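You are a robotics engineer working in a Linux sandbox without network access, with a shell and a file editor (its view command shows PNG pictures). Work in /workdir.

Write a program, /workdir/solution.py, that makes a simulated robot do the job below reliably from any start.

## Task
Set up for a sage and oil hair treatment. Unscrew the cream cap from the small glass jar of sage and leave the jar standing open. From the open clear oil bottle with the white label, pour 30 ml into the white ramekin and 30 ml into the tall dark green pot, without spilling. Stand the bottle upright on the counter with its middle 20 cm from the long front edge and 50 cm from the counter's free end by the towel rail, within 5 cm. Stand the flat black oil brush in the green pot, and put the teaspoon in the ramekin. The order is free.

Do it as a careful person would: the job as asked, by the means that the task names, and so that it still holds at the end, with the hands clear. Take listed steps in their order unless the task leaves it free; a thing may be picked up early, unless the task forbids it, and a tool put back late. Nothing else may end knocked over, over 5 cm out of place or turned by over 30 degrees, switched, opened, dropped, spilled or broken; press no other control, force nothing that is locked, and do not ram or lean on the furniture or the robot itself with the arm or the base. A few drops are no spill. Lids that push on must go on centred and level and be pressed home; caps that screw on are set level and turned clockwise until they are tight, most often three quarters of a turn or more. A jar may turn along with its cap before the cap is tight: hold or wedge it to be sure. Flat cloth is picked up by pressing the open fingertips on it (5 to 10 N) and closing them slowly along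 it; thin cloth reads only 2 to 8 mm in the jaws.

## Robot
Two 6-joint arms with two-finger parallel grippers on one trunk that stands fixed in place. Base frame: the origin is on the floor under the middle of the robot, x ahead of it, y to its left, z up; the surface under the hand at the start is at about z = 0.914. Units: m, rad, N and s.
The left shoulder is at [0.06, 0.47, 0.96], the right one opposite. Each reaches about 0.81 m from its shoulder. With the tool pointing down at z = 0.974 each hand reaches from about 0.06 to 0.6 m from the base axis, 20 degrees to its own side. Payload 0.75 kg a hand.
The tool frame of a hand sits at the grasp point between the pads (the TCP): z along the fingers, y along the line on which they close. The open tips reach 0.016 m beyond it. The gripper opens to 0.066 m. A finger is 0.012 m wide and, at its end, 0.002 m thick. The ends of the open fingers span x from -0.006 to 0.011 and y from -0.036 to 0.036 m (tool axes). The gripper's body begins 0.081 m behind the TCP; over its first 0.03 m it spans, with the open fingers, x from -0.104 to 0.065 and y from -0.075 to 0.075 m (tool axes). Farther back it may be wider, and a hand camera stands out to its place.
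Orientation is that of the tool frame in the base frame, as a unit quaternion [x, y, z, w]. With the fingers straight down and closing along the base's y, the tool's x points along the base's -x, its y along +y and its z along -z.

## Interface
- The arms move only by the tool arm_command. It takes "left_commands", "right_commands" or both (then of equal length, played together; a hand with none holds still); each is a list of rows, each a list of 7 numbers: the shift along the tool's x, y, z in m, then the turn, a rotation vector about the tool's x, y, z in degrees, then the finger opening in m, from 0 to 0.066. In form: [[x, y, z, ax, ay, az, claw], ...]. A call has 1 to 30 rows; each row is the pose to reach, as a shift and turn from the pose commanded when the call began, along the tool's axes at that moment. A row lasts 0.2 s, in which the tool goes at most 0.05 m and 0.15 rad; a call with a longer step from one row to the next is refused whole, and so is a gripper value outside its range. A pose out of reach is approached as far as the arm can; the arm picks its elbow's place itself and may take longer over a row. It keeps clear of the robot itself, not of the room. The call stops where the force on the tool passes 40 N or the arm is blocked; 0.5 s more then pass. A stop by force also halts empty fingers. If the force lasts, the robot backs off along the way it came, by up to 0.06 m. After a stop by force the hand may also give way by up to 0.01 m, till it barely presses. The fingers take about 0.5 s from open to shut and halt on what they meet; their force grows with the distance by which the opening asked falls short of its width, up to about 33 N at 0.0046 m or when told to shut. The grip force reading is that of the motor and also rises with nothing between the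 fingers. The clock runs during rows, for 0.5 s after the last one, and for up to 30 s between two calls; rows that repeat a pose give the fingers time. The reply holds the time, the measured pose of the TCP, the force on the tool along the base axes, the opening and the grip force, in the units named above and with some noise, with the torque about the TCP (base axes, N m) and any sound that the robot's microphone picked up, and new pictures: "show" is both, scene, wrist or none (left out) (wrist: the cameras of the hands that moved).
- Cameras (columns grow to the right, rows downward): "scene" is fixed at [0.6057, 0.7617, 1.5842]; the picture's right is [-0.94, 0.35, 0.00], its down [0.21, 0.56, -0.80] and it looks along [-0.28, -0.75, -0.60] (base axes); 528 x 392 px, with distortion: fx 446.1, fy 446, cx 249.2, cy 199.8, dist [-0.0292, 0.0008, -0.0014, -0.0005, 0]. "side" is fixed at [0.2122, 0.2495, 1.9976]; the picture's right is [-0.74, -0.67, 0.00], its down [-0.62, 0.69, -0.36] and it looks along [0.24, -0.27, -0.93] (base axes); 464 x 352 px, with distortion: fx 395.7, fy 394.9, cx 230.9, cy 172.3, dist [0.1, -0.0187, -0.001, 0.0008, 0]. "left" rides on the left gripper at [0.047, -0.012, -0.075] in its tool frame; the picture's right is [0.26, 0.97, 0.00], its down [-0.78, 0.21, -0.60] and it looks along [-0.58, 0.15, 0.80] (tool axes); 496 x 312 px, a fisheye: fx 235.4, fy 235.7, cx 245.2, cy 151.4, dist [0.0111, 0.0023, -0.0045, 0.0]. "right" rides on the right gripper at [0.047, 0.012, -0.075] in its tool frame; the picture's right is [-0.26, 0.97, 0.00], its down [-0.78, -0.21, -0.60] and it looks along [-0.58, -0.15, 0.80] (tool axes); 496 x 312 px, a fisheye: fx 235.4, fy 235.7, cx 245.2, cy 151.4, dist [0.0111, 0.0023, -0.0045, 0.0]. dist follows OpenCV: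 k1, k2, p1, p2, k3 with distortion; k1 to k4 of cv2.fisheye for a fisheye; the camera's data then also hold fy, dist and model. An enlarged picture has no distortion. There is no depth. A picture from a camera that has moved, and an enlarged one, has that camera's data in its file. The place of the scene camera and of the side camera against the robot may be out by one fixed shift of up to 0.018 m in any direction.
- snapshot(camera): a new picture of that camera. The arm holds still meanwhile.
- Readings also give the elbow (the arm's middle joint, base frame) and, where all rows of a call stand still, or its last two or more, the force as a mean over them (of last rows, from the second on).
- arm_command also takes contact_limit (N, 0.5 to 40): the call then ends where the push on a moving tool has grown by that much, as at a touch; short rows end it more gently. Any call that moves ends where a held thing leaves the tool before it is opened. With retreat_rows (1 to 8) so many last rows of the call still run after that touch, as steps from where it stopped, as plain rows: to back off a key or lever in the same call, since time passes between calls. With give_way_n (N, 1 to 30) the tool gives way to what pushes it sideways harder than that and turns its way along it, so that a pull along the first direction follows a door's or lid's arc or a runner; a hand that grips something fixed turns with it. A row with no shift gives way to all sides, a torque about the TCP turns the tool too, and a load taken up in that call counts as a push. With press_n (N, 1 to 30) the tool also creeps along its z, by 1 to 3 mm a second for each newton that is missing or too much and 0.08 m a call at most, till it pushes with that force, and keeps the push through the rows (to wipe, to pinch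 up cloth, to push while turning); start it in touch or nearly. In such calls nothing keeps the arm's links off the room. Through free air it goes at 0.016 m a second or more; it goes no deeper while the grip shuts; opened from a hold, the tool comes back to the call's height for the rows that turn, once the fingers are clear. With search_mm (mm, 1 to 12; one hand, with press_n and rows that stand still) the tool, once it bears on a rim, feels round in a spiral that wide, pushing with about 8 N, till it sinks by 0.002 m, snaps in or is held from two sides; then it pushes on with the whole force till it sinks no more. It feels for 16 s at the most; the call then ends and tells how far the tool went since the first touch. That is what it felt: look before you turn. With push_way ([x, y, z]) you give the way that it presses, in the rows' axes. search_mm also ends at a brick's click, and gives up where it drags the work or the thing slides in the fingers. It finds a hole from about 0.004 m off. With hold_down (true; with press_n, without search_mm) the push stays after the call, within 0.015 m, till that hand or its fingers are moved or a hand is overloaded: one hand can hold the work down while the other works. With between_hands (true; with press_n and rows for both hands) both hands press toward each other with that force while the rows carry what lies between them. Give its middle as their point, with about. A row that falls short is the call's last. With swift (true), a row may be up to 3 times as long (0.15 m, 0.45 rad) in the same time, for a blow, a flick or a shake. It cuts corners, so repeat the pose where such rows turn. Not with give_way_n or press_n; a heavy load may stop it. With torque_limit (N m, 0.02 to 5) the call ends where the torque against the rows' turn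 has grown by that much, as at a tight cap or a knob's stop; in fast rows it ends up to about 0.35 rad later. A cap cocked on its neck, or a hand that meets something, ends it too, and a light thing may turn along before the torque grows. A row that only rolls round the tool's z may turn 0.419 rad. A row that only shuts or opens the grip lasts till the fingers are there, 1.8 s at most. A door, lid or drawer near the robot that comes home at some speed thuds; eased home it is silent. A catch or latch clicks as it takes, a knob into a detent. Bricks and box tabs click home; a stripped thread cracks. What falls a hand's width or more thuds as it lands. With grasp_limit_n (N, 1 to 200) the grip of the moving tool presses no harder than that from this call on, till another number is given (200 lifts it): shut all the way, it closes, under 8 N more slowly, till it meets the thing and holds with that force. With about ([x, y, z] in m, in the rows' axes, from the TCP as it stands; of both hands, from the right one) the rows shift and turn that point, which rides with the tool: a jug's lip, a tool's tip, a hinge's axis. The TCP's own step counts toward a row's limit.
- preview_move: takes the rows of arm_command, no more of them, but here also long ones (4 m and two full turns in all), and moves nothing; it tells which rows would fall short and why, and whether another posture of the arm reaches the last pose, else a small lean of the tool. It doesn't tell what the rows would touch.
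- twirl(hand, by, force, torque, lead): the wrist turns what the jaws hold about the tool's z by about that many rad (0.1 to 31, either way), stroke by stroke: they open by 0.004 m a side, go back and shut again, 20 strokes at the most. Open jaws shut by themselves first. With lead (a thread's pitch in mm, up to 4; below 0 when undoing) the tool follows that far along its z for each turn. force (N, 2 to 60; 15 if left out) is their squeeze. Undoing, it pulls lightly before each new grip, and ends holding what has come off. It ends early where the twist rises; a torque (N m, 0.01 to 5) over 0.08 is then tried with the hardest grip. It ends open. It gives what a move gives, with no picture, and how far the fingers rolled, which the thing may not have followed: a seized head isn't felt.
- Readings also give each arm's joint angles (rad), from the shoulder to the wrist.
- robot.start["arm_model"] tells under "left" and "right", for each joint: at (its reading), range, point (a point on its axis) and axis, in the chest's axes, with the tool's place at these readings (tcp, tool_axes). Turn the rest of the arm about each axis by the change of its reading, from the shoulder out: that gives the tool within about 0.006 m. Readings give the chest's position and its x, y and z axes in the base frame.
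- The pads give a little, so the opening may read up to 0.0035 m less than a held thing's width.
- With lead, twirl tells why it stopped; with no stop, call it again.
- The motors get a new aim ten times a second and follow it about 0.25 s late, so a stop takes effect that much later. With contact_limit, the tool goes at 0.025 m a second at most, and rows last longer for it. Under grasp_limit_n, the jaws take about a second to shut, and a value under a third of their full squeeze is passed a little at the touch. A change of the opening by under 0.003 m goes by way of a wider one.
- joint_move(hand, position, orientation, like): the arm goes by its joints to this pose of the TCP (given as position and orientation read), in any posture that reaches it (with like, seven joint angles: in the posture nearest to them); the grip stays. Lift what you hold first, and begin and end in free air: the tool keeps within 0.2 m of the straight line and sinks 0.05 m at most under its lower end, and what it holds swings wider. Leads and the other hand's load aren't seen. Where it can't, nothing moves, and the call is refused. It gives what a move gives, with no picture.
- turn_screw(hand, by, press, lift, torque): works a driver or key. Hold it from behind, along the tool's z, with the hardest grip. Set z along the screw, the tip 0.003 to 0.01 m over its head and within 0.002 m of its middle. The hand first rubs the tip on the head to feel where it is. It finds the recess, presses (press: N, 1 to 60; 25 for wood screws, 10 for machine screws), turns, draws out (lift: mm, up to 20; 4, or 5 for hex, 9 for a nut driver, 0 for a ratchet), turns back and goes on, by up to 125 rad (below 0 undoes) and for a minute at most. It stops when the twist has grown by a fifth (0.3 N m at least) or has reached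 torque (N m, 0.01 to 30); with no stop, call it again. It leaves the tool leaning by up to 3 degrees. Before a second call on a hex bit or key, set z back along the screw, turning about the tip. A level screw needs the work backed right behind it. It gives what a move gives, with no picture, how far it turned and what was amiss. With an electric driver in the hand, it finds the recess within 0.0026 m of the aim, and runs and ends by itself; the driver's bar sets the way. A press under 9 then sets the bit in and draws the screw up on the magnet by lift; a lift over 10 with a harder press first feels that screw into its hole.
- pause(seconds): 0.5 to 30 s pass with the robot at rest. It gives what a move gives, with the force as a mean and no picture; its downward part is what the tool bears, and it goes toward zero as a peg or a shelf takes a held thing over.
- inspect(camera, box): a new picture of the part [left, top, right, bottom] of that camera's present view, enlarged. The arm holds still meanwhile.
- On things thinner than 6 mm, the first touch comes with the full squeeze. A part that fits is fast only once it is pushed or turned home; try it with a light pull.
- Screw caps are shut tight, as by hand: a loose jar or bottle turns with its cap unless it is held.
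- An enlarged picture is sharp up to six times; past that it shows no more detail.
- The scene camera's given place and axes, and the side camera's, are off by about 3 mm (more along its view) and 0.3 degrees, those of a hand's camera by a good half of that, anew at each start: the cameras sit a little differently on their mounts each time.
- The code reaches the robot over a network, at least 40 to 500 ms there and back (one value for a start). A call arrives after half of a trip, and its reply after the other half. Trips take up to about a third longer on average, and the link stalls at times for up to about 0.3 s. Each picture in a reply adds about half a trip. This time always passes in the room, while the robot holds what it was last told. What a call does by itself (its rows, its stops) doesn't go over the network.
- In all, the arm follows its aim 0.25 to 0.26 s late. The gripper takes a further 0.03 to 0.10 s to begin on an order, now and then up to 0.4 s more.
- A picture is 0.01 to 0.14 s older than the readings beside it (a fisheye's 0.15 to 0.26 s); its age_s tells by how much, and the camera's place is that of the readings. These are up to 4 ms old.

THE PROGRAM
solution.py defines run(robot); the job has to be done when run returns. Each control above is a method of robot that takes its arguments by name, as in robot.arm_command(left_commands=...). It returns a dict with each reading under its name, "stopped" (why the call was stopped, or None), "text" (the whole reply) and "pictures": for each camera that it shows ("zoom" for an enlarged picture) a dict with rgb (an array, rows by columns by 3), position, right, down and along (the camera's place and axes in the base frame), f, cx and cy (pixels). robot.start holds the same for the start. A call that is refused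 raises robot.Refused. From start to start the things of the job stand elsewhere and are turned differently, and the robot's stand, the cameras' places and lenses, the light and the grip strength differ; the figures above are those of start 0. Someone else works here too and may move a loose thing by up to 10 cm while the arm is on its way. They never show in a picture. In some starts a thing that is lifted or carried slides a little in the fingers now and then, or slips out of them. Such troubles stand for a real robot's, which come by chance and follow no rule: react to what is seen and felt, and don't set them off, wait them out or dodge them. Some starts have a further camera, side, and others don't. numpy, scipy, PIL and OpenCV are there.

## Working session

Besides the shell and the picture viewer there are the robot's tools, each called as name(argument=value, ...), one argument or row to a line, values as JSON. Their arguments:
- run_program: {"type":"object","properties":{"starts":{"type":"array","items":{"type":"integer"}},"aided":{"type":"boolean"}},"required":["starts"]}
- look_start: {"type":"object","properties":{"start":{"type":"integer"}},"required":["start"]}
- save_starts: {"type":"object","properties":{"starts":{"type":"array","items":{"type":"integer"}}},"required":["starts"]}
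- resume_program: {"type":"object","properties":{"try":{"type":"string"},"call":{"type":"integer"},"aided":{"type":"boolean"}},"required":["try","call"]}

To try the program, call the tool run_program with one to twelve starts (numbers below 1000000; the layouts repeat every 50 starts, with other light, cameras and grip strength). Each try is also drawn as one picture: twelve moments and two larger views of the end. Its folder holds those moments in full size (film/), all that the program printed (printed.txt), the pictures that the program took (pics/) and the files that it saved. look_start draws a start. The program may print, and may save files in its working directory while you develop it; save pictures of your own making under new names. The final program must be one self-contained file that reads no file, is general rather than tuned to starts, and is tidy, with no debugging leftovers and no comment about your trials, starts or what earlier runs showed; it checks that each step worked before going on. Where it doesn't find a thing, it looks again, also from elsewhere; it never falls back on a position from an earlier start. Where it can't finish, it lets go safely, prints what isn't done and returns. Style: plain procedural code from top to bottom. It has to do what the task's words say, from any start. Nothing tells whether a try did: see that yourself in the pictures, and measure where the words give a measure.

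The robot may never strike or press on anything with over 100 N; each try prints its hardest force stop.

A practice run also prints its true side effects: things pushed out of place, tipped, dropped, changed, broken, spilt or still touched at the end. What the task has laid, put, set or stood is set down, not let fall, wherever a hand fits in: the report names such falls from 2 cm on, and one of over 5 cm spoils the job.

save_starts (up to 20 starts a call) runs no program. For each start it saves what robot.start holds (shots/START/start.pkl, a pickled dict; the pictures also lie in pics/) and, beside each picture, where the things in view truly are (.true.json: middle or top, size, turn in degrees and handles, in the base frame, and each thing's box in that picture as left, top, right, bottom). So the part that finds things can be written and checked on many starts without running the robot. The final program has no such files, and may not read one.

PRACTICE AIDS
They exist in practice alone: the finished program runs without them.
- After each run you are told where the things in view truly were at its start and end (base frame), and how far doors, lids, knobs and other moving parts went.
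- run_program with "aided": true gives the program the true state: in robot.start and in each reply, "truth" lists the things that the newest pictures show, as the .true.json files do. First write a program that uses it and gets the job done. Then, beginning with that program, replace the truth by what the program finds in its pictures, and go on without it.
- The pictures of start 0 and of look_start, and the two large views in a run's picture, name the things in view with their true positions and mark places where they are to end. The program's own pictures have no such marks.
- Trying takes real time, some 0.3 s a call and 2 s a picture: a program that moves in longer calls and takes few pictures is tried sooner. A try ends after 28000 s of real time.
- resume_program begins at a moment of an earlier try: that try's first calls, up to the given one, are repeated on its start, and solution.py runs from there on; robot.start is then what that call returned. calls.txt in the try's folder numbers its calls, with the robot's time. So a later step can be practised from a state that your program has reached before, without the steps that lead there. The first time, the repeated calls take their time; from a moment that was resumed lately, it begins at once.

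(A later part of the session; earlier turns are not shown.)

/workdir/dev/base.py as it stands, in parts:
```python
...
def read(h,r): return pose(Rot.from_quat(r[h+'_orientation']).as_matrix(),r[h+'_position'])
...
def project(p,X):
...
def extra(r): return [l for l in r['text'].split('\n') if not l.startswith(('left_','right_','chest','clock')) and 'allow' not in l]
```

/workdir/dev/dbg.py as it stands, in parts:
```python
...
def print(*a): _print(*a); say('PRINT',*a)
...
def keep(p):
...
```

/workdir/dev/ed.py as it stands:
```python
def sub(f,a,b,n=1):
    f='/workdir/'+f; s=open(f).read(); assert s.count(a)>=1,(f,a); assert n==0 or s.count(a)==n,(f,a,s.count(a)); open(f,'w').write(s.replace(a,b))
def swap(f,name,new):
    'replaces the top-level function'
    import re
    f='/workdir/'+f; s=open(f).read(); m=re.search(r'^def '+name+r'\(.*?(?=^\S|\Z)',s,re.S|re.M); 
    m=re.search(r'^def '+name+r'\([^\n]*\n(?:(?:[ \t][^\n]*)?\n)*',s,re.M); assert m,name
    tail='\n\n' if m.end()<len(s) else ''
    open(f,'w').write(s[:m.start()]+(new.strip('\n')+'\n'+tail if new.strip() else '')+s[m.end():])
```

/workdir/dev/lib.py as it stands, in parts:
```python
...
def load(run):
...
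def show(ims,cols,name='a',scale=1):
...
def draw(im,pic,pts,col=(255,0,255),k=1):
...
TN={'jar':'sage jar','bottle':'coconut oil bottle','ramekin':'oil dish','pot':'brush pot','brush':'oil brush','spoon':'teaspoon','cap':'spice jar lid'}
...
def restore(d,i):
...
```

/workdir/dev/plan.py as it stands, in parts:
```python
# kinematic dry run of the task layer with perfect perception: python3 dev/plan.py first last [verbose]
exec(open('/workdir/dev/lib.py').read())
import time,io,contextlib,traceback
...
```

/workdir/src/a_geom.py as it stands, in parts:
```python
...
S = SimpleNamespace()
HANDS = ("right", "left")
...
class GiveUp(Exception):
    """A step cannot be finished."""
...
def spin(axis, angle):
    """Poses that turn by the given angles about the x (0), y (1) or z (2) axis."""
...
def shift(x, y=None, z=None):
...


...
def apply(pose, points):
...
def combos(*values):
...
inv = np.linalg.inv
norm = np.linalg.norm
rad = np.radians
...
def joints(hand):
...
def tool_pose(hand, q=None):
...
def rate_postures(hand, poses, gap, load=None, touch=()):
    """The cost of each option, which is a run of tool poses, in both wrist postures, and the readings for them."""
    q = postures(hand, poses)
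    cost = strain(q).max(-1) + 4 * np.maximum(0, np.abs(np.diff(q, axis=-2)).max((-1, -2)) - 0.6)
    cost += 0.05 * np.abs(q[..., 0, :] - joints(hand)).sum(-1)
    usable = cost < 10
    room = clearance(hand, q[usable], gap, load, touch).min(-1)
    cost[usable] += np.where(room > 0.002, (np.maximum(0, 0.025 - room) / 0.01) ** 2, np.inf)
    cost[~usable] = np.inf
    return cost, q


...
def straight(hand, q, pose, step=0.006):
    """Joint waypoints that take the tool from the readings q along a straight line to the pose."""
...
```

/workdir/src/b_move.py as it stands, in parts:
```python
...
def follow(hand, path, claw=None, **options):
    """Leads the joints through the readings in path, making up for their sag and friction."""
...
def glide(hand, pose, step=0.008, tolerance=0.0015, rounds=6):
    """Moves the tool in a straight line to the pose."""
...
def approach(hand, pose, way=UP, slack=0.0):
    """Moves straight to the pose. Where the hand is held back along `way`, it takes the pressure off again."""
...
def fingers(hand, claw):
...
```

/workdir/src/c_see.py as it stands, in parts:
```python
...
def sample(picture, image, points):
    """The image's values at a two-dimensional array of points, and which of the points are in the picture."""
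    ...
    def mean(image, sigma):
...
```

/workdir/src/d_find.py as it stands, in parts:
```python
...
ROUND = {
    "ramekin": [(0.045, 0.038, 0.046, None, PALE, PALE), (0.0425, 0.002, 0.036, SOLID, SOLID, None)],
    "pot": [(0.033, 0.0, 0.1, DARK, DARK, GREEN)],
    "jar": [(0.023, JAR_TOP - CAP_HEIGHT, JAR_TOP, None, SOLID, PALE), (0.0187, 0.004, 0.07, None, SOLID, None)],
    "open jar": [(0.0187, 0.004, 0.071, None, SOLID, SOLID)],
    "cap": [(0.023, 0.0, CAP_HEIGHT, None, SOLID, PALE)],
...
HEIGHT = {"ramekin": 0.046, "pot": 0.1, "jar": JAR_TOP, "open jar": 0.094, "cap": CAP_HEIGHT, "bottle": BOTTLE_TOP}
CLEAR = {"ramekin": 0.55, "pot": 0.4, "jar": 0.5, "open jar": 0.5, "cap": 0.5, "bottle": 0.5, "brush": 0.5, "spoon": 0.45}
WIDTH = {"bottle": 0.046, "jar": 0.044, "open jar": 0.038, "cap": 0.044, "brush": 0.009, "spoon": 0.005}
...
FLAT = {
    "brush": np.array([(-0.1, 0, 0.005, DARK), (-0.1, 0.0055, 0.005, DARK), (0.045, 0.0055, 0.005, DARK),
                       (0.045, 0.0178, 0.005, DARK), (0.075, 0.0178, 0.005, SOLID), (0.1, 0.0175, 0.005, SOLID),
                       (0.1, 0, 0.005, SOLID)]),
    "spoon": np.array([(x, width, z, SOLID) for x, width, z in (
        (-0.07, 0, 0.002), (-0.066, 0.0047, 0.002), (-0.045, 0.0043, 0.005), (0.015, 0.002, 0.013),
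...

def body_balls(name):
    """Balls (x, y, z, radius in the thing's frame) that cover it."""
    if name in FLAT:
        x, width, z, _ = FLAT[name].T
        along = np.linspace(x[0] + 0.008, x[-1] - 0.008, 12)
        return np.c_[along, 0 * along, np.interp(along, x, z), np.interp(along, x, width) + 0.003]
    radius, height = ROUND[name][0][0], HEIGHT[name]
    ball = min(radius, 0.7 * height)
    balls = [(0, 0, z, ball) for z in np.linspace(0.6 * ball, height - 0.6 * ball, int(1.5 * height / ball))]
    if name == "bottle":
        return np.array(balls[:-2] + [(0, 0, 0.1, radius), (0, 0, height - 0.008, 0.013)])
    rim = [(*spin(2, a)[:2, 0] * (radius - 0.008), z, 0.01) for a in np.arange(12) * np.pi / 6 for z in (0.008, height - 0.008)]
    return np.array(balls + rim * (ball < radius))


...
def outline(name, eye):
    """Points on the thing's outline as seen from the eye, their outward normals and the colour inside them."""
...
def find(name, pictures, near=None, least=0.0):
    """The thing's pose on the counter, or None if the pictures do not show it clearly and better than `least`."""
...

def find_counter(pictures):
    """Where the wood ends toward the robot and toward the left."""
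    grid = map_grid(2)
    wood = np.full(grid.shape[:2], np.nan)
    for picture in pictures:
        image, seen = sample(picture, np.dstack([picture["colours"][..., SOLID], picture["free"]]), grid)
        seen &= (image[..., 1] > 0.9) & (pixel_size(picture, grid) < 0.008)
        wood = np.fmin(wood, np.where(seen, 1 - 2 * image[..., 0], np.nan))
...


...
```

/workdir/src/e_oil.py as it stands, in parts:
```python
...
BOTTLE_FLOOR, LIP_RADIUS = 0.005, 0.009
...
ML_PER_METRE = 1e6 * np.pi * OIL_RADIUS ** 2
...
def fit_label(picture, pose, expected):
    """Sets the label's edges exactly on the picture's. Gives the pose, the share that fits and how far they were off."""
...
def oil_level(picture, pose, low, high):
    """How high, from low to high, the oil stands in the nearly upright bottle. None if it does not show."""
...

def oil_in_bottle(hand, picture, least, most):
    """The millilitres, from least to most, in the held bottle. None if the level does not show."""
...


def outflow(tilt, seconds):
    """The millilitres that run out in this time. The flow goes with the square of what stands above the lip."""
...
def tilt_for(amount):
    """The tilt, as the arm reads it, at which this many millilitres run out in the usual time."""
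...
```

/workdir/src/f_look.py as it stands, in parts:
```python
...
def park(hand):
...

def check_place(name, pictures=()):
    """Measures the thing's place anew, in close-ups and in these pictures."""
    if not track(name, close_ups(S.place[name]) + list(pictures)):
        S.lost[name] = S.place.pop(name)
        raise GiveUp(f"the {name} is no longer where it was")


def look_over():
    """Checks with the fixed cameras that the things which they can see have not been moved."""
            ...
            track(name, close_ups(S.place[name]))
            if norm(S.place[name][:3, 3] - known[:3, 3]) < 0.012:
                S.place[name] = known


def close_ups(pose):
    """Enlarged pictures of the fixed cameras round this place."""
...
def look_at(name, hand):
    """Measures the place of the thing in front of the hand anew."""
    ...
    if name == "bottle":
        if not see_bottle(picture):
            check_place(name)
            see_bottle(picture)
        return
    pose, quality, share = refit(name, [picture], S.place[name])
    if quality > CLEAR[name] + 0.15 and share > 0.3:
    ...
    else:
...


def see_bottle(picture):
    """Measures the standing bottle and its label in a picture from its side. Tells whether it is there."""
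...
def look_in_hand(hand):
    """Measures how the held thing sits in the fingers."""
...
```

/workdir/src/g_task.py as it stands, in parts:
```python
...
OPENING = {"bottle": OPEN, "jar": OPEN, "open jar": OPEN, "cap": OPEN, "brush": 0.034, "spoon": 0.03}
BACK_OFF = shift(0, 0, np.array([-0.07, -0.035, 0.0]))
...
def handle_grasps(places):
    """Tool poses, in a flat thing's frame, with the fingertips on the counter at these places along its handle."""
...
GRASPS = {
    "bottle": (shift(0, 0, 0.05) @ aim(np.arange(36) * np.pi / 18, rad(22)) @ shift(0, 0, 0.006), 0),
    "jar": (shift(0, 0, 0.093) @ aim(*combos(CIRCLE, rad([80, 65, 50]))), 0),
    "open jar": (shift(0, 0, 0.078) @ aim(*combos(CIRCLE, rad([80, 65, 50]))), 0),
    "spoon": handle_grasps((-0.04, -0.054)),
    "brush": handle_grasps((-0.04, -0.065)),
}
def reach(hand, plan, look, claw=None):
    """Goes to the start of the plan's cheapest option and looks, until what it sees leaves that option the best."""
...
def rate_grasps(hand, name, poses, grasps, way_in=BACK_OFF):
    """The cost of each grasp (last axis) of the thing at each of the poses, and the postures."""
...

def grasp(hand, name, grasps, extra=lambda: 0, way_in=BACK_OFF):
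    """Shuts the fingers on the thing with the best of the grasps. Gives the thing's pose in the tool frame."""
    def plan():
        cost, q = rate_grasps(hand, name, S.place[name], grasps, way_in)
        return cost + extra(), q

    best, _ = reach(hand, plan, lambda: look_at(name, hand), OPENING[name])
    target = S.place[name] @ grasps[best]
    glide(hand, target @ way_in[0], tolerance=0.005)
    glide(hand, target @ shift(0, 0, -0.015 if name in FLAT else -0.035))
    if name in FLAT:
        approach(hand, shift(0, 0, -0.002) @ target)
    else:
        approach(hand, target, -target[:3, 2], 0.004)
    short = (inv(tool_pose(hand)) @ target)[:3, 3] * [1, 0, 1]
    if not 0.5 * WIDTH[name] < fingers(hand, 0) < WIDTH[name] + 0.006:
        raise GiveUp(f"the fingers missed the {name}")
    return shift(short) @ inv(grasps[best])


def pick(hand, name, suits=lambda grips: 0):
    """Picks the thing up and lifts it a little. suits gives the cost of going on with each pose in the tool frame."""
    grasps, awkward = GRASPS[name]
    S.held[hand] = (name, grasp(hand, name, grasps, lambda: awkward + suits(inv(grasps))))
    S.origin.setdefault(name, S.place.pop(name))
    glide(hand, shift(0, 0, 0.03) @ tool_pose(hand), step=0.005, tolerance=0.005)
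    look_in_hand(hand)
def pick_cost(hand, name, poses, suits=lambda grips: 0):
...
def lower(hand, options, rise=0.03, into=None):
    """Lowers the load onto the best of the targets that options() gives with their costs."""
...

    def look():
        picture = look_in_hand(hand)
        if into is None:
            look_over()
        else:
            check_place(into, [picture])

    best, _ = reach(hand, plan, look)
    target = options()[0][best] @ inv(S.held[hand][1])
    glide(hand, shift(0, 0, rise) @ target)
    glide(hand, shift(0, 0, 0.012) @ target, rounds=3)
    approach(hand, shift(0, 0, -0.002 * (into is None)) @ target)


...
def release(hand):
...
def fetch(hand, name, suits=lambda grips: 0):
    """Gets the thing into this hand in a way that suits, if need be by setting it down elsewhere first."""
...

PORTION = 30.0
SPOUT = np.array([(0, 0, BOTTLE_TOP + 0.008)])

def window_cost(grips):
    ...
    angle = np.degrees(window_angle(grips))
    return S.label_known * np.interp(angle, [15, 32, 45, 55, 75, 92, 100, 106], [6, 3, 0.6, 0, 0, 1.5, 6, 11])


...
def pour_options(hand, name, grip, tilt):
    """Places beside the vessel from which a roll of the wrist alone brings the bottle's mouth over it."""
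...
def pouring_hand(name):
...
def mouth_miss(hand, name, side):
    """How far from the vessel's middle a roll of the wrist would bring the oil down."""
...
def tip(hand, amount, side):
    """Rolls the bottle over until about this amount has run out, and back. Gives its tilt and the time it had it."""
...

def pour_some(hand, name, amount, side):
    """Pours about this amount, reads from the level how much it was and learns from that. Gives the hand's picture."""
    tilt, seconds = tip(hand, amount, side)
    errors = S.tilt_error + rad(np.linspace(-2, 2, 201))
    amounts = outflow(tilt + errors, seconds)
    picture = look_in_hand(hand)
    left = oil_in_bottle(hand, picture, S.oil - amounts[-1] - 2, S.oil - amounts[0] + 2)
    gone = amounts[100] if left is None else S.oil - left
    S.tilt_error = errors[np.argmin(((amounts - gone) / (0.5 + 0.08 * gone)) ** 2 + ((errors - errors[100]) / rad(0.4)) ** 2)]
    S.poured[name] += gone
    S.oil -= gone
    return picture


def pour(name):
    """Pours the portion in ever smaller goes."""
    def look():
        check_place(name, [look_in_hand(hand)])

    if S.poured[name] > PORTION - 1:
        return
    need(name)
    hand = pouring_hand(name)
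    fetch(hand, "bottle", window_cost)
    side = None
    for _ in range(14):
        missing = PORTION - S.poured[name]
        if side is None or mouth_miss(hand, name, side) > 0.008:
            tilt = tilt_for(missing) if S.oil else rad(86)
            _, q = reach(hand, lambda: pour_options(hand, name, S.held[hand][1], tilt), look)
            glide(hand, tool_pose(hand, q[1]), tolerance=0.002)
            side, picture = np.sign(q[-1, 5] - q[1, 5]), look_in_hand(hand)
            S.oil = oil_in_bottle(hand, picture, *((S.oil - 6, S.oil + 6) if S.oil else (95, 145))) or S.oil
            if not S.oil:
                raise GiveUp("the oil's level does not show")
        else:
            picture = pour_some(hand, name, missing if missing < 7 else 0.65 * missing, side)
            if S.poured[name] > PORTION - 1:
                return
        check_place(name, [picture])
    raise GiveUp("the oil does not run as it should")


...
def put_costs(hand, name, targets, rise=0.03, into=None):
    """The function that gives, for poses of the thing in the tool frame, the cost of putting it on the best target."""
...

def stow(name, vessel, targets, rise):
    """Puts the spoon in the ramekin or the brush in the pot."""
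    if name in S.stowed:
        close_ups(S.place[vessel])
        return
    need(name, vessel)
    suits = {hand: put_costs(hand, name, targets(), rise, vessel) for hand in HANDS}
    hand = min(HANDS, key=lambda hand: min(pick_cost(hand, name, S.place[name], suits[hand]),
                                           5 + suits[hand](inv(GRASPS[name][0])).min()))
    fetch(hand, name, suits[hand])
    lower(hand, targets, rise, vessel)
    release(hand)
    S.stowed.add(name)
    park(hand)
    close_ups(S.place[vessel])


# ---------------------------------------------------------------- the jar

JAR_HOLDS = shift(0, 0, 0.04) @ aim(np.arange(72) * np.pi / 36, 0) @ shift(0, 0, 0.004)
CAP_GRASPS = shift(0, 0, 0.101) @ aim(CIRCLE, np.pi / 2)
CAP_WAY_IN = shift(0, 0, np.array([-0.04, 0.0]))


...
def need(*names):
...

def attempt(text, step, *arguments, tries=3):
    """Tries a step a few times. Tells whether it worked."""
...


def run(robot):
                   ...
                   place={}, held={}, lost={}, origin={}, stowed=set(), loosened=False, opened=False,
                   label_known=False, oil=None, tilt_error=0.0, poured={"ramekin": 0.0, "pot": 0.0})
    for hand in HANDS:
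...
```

View /workdir/v/a.png

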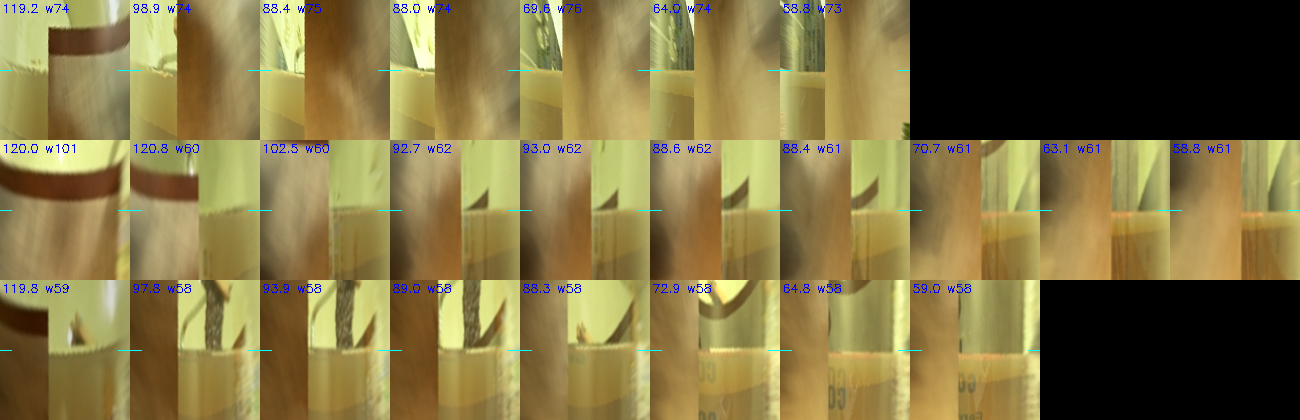

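```bash
cd /workdir && python3 - <<'E'
exec(open('/workdir/dev/ed.py').read())
sub('src/a_geom.py',"np.abs(np.diff(q, axis=-2)).max((-1, -2)) - 0.6)","np.abs(np.diff(q, axis=-2)).max((-1, -2), initial=0) - 0.6)")
swap('src/b_move.py','approach','''
def touch_down(hand, pose):
    """Lowers the tool from just above the pose in small steps, until something bears it."""
    glide(hand, shift(0, 0, 0.01) @ pose, step=0.004, rounds=3)
    stalls = 0
    for _ in range(12):
        before = tool_pose(hand)
        follow(hand, straight(hand, joints(hand), shift(0, 0, -0.003) @ before))
        height = tool_pose(hand)[2, 3]
        stalls = stalls + 1 if before[2, 3] - height < 0.001 else 0
        if stalls > 2 or (stalls and S.reply[hand + "_contact_force"][2] > 11) or height < pose[2, 3] - 0.012:
            return
''')
swap('src/g_task.py','grasp','''
def grasp(hand, name, grasps, extra=lambda: 0, way_in=BACK_OFF):
    """Shuts the fingers on the thing with the best of the grasps. Gives the thing's pose in the tool frame."""
    def plan():
        cost, q = rate_grasps(hand, name, S.place[name], grasps, way_in)
        return cost + extra(), q

    best, _ = reach(hand, plan, lambda: look_at(name, hand), OPENING[name])
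    target = S.place[name] @ grasps[best]
    glide(hand, target @ way_in[0], tolerance=0.005)
    glide(hand, target @ shift(0, 0, -0.018 if name in FLAT else -0.04))
    look_at(name, hand)
    moved = (S.place[name] @ grasps[best] - target)[:3, 3]
    if norm(moved) > 0.012:
        raise GiveUp(f"the {name} has been moved")
    target = shift(moved) @ target
    if name in FLAT:
        touch_down(hand, target)
    else:
        glide(hand, target @ shift(0, 0, -0.03), rounds=2)
        glide(hand, target, step=0.004, tolerance=0.003, rounds=1)
    short = (inv(tool_pose(hand)) @ target)[:3, 3] * [1, 0, 1]
    if not 0.5 * WIDTH[name] < fingers(hand, 0) < WIDTH[name] + 0.006:
        raise GiveUp(f"the fingers missed the {name}")
    return shift(short) @ inv(target) @ S.place[name]
''')
sub('src/g_task.py','''    glide(hand, shift(0, 0, 0.012) @ target, rounds=3)
    approach(hand, shift(0, 0, -0.002 * (into is None)) @ target)
''','''    if into is None:
        touch_down(hand, target)
    else:
        glide(hand, shift(0, 0, 0.012) @ target, rounds=3)
        glide(hand, target, step=0.004, rounds=0)
''')
sub('src/g_task.py',"[15, 32, 45, 55, 75, 92, 100, 106], [6, 3, 0.6, 0, 0, 1.5, 6, 11]","[12, 20, 32, 45, 55, 75, 85, 92, 96], [11, 6, 3, 0.6, 0, 0, 1.5, 6, 11]")
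sub('src/g_task.py','''handle_grasps((-0.04, -0.054))''','''handle_grasps((-0.04, -0.054, -0.02, 0.005))''')
sub('src/g_task.py','''handle_grasps((-0.04, -0.065))''','''handle_grasps((-0.04, -0.065, -0.088, -0.005, 0.03))''')
swap('src/e_oil.py','oil_in_bottle','''
def read_oil(hand, picture, least, most):
    """Reads how many millilitres are left in the held bottle. What is gone counts for the vessel being filled."""
    pose = tool_pose(hand) @ S.held[hand][1]
    level = oil_level(picture, pose, *(BOTTLE_FLOOR + np.array([least, most]) / ML_PER_METRE))
    if level is None or fit_label(picture, pose, pose)[1] < 0.65:
        raise GiveUp("the oil's level does not show")
    left = (level - BOTTLE_FLOOR) * ML_PER_METRE
    if S.filling:
        S.poured[S.filling] += S.oil - left
    S.oil, S.filling = left, None
''')
swap('src/g_task.py','pour_some','''
def pour_some(hand, name, amount, side):
    """Pours about this amount, reads from the level how much it was and learns from that. Gives the hand's picture."""
    S.filling, before = name, S.oil
    tilt, seconds = tip(hand, amount, side)
    errors = S.tilt_error + rad(np.linspace(-2, 2, 201))
    amounts = outflow(tilt + errors, seconds)
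    picture = look_in_hand(hand)
    read_oil(hand, picture, before - amounts[-1] - 2, before - amounts[0] + 2)
    gone = before - S.oil
    S.tilt_error = errors[np.argmin(((amounts - gone) / (0.8 + 0.08 * gone)) ** 2 + ((errors - errors[100]) / rad(0.3)) ** 2)]
    return picture
''')
swap('src/g_task.py','pour','''
def pour(name):
    """Pours the portion in ever smaller goes."""
    def look():
        check_place(name, [look_in_hand(hand)])

    if S.poured[name] > PORTION - SHORTFALL:
        return
    need(name)
    hand = pouring_hand(name)
    fetch(hand, "bottle", window_cost)
    side = None
    for _ in range(14):
        missing = PORTION - S.poured[name]
        if side is None or mouth_miss(hand, name, side) > 0.008:
            tilt = tilt_for(missing) if S.oil else rad(86)
            _, q = reach(hand, lambda: pour_options(hand, name, S.held[hand][1], tilt), look)
            glide(hand, tool_pose(hand, q[1]), tolerance=0.002)
            side, picture = np.sign(q[-1, 5] - q[1, 5]), look_in_hand(hand)
            read_oil(hand, picture, *((S.oil - (35 if S.filling else 6), S.oil + 6) if S.oil else (95, 145)))
        else:
            picture = pour_some(hand, name, missing if missing < 6 else 0.62 * missing, side)
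        if S.poured[name] > PORTION - SHORTFALL:
            return
        check_place(name, [picture])
    raise GiveUp("the oil does not run as it should")
''')
sub('src/g_task.py',"PORTION = 30.0\n","PORTION, SHORTFALL = 30.0, 1.5\n")
sub('src/g_task.py',"oil=None, tilt_error","oil=None, filling=None, tilt_error")
sub('src/g_task.py',"*arguments, tries=3)","*arguments, tries=4)")
sub('src/f_look.py','''        if not see_bottle(picture):
            check_place(name)
            see_bottle(picture)
        return''','''        if not see_bottle(picture):
            check_place(name)
            if not see_bottle(picture):
                lose(name)
        return''')
sub('src/f_look.py','''def check_place(''','''def lose(name):
    S.lost[name] = S.place.pop(name)
    raise GiveUp(f"the {name} is no longer where it was")


def check_place(''')
sub('src/f_look.py','''        S.lost[name] = S.place.pop(name)
        raise GiveUp(f"the {name} is no longer where it was")


def look_over''','''        lose(name)


def look_over''')
sub('src/f_look.py',"known[:3, 3]) < 0.012:\n                S.place","known[:3, 3]) < (0.03 if name == \"bottle\" else 0.012):\n                S.place")
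E
cat > /tmp/st1.py <<'E'
exec(open('/workdir/dev/lib.py').read())
ims=[]; keep=[]
for run in ('012_start5','012_start16','012_start39','012_start48','012_start7','012_start26'):
    d=load(run)
    for p in d['pics']:
        if p['camera'] not in HANDS and 'stow' in p['why'] and p['why'][:3] in (['<genexpr>','close_ups','stow'],['close_ups','stow','logged']) or (p['camera'] not in HANDS and 'close_ups' in p['why'] and p['why'][p['why'].index('close_ups')+1]=='stow'):
            keep.append((run,p))
pickle.dump(keep,open('/tmp/stow.pkl','wb'))
for run,p in keep: print(run,p['i'],p['camera'],p['S']['stowed'],p['rgb'].shape)
seen=set()
for run,p in keep:
    S.__dict__.update(p['S']); key=(run,p['camera'],len(S.stowed))
    if key in seen: continue
    seen.add(key); im=p['rgb'].copy()
    for n in S.stowed: draw(im,p,apply(S.place[n],outline(n,apply(inv(S.place[n]),[p['pose'][:3,3]])[0])[0]))
    ims.append(cv2.resize(im,(330,260),interpolation=cv2.INTER_AREA))
show(ims[:16],4)
E
python3 /tmp/st1.py | wc -l
```

```text
31
```

View /workdir/v/a.png

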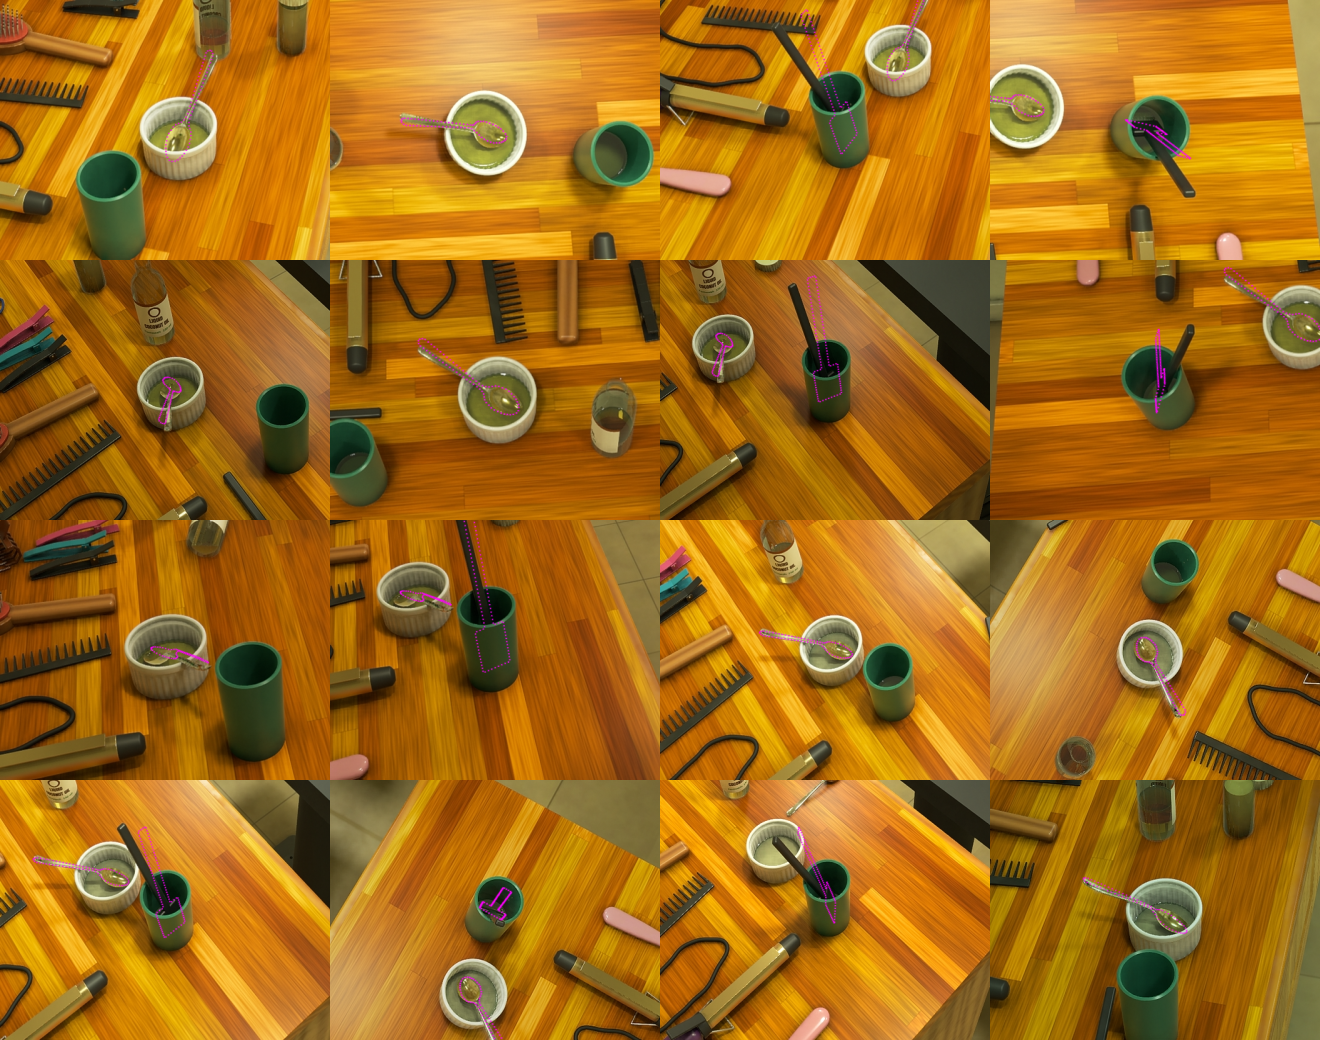

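```bash
cd /workdir && python3 - <<'E'
exec(open('/workdir/dev/ed.py').read())
sub('src/d_find.py','''def find_counter(''','''def leaning_in(name, vessel, pictures):
    """The pose in which the pictures best show the thing's handle leaning out over the vessel's rim, and how clearly."""
    on_rim, slopes = RESTING[name]
    yaw, skew, slope = combos(rad(np.arange(0, 360, 4)), rad(np.arange(-24, 25, 6)), rad(slopes))
    rim = shift(S.place[vessel][:3, 3]) @ spin(2, yaw) @ shift(0.006 - ROUND[vessel][0][0], 0, HEIGHT[vessel] + 0.002)
    poses = rim @ spin(2, skew) @ spin(1, slope) @ shift(-on_rim, 0, -np.interp(on_rim, *FLAT[name][:, [0, 2]].T))
    x = np.linspace(FLAT[name][0, 0] + 0.008, on_rim - 0.015, 12)
    points = apply(poses, np.c_[x, 0 * x, np.interp(x, *FLAT[name][:, [0, 2]].T)])
    scores = [np.zeros(len(poses))] * (not pictures)
    for picture in pictures:
        across = np.cross(poses[:, None, :3, 0], points - picture["pose"][:3, 3])
        across *= 0.011 / norm(across, axis=-1, keepdims=True)
        left, middle, right = [sample(picture, picture["plain"], points + way * across)[0] for way in (-1, 0, 1)]
        colour = sample(picture, picture["colours"][..., int(FLAT[name][0, 3])], points)[0]
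        ridge = np.minimum(norm(middle - left, axis=-1), norm(middle - right, axis=-1))
        scores.append((np.tanh(ridge / 0.2) * colour).mean(1))
    score = np.mean(scores, 0)
    return poses[score.argmax()], score.max()


def find_counter(''')
sub('src/d_find.py','''

def body_balls(''','''
# How they rest in their vessels: the x that lies on the rim, and the slopes in degrees that they may have.
RESTING = {"brush": (-0.003, (64, 68, 72, 76, 80)), "spoon": (-0.012, (14, 20, 26, 32))}


def body_balls(''')
E
cat > /tmp/st2.py <<'E'
exec(open('/workdir/dev/lib.py').read())
for run in ('012_start5','012_start16','012_start39','012_start48','012_start7','012_start26'):
    d=load(run); P=d['pics']; done=set()
    for p in P:
        if p['camera']!='scene' or 'close_ups' not in p['why']: continue
        S.__dict__.update(p['S'])
        for n,v in(('spoon','ramekin'),('brush','pot')):
            u=project(p,S.place[v][:3,3])/p['rgb'].shape[1::-1]
            key=(n,n in S.stowed,bool(S.held))
            if np.abs(u-.5).max()>.2 or key in done: continue
            done.add(key); pics=[restore(d,p['i'])]
            if p['i']+1<len(P) and P[p['i']+1]['camera']=='side': pics.append(restore(d,p['i']+1))
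            r=[leaning_in(n,v,pics[:k]) for k in range(1,len(pics)+1)]
            c=apply(r[-1][0],[[0,0,.005]])[0]-S.place[v][:3,3]-(np.array(p['truth'][TN[n]]['centre'])-p['truth'][TN[v]]['centre']+[0,0,HEIGHT[v]/2])
            print(run[4:],p['i'],key,['%.2f'%x[1] for x in r],(c*1000).round() if key[1] else '')
E
python3 /tmp/st2.py | sort -k4,4 -k3,3
```

```text
start16 61 ('brush', False, True) ['0.71', '0.54'] 
start26 35 ('brush', False, True) ['0.68'] 
start39 46 ('brush', False, True) ['0.55'] 
start48 51 ('brush', False, True) ['0.95', '0.62'] 
start5 48 ('brush', False, True) ['0.52', '0.52'] 
start7 46 ('brush', False, True) ['0.83'] 
start16 28 ('spoon', False, True) ['0.75', '0.44'] 
start26 25 ('spoon', False, True) ['0.81'] 
start39 35 ('spoon', False, True) ['0.82'] 
start48 36 ('spoon', False, True) ['0.81', '0.47'] 
start5 36 ('spoon', False, True) ['0.86', '0.73'] 
start7 112 ('spoon', False, False) ['0.99'] 
start7 30 ('spoon', False, True) ['0.64'] 
start16 140 ('brush', True, False) ['1.00', '0.98'] [ 3. -2. -1.]
start39 116 ('brush', True, False) ['0.99'] [ 5. -3.  0.]
start48 127 ('brush', True, False) ['1.00', '0.81'] [ 6. -1.  0.]
start5 135 ('brush', True, False) ['1.00', '0.97'] [3. 6. 0.]
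start7 112 ('brush', True, False) ['1.00'] [-0. -4.  0.]
start16 89 ('spoon', True, False) ['1.00', '0.99'] [-0. -4. -5.]
start26 86 ('spoon', True, False) ['1.00'] [-5.  1. -2.]
start39 80 ('spoon', True, False) ['0.88'] [-4. -0. -3.]
start48 125 ('spoon', True, True) ['1.00', '0.78'] [-7. -3. -4.]
start48 79 ('spoon', True, False) ['1.00', '1.00'] [-2.  3. -3.]
start5 85 ('spoon', True, False) ['0.99', '0.97'] [ 2.  6. -2.]
```

```bash
cd /workdir && python3 - <<'E'
exec(open('/workdir/dev/ed.py').read())
swap('src/d_find.py','leaning_in','''
def leaning_in(name, vessel, pictures):
    """The pose in which the pictures best show the thing's handle leaning out over the vessel's rim, and how clearly."""
    on_rim, slopes, slide = RESTING[name]
    yaw, skew, slope = combos(rad(np.arange(0, 360, 4)), rad(np.arange(-24, 25, 6)), rad(slopes))
    rim = shift(S.place[vessel][:3, 3]) @ spin(2, yaw) @ shift(0.006 - ROUND[vessel][0][0], 0, HEIGHT[vessel] + 0.002)
    x = np.linspace(FLAT[name][0, 0] + 0.008, on_rim, 14)
    handle = np.c_[x, 0 * x, np.interp(x, *FLAT[name][:, [0, 2]].T)]
    poses = rim @ spin(2, skew) @ spin(1, slope) @ shift(-handle[-1])
    points, scores = apply(poses, handle[:-2]), []
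    for picture in pictures:
        across = np.cross(poses[:, None, :3, 0], points - picture["pose"][:3, 3])
        across *= 0.011 / norm(across, axis=-1, keepdims=True)
        left, middle, right = [sample(picture, picture["plain"], points + way * across)[0] for way in (-1, 0, 1)]
        colour = sample(picture, picture["colours"][..., int(FLAT[name][0, 3])] * picture["free"], points)[0]
        ridge = np.minimum(norm(middle - left, axis=-1), norm(middle - right, axis=-1))
        scores.append((np.tanh(ridge / 0.3) * colour).mean(1))
    score = sum(scores) / max(len(scores), 1) * (norm(points[:, 0] - apply(S.place[name], handle)[0], axis=1) < slide)
    return poses[score.argmax()], score.max()
''')
sub('src/d_find.py','''# How they rest in their vessels: the x that lies on the rim, and the slopes in degrees that they may have.
RESTING = {"brush": (-0.003, (64, 68, 72, 76, 80)), "spoon": (-0.012, (14, 20, 26, 32))}''','''# How they rest in their vessels: the x that lies on the rim, possible slopes in degrees, how far the end may slide.
RESTING = {"brush": (-0.003, (64, 68, 72, 76, 80), 0.085), "spoon": (-0.012, (14, 20, 26, 32), 0.03)}''')
swap('src/g_task.py','stow','''
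def stow(name, vessel, targets, rise):
    """Puts the spoon in the ramekin or the brush in the pot."""
    if name not in S.stowed:
        need(name, vessel)
        suits = {hand: put_costs(hand, name, targets(), rise, vessel) for hand in HANDS}
        hand = min(HANDS, key=lambda hand: min(pick_cost(hand, name, S.place[name], suits[hand]),
                                               5 + suits[hand](inv(GRASPS[name][0])).min()))
        fetch(hand, name, suits[hand])
        lower(hand, targets, rise, vessel)
        release(hand)
        S.stowed.add(name)
        park(hand)
    pictures = close_ups(S.place[vessel])
    pose, clearness = leaning_in(name, vessel, pictures)
    if clearness < 0.65:
        pose = find(name, pictures, S.place[vessel], CLEAR[name] + 0.15)
        if pose is not None:
            S.place[name] = pose
            S.stowed.remove(name)
        raise GiveUp(f"the {name} is not seen in the {vessel}")
    S.place[name] = pose
''')
s=open('/tmp/st2.py').read()
s=s.replace("            r=[leaning","            if not key[1]: S.place[n]=(spoon_targets if n=='spoon' else brush_targets)()[0][np.random.default_rng(p['i']).integers(18)*(7 if n=='spoon' else 2)]\n            r=[leaning")
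s=s.replace("if key[1] else '')","if key[1] else '', find(n,pics,S.place[v],CLEAR[n]+.15) is not None)")
open('/tmp/st2.py','w').write(s)
E
python3 /tmp/st2.py | sort -k4,4 -k3,3
```

```text
start16 61 ('brush', False, True) ['0.55', '0.35']  True
start26 35 ('brush', False, True) ['0.55']  True
start39 46 ('brush', False, True) ['0.46']  True
start48 51 ('brush', False, True) ['0.68', '0.52']  False
start5 48 ('brush', False, True) ['0.32', '0.47']  True
start7 46 ('brush', False, True) ['0.77']  True
start16 28 ('spoon', False, True) ['0.55', '0.28']  False
start26 25 ('spoon', False, True) ['0.08']  True
start39 35 ('spoon', False, True) ['0.07']  False
start48 36 ('spoon', False, True) ['0.00', '0.04']  False
start5 36 ('spoon', False, True) ['0.00', '0.07']  True
start7 112 ('spoon', False, False) ['0.03']  True
start7 30 ('spoon', False, True) ['0.43']  False
start16 140 ('brush', True, False) ['0.99', '0.95'] [-1. -3. -1.] False
start39 116 ('brush', True, False) ['0.97'] [ 5. -3.  0.] False
start48 127 ('brush', True, False) ['0.98', '0.70'] [ 6. -1.  0.] False
start5 135 ('brush', True, False) ['0.98', '0.94'] [3. 6. 0.] False
start7 112 ('brush', True, False) ['0.98'] [ 1. -2.  0.] False
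start16 89 ('spoon', True, False) ['0.93', '0.92'] [-0. -4. -5.] False
start26 86 ('spoon', True, False) ['1.00'] [-5.  1. -2.] False
start39 80 ('spoon', True, False) ['0.76'] [-4. -0. -3.] False
start48 125 ('spoon', True, True) ['0.98', '0.77'] [-2.  3. -3.] False
start48 79 ('spoon', True, False) ['0.98', '0.98'] [-2.  3. -3.] False
start5 85 ('spoon', True, False) ['0.93', '0.88'] [ 2.  6. -2.] False
```

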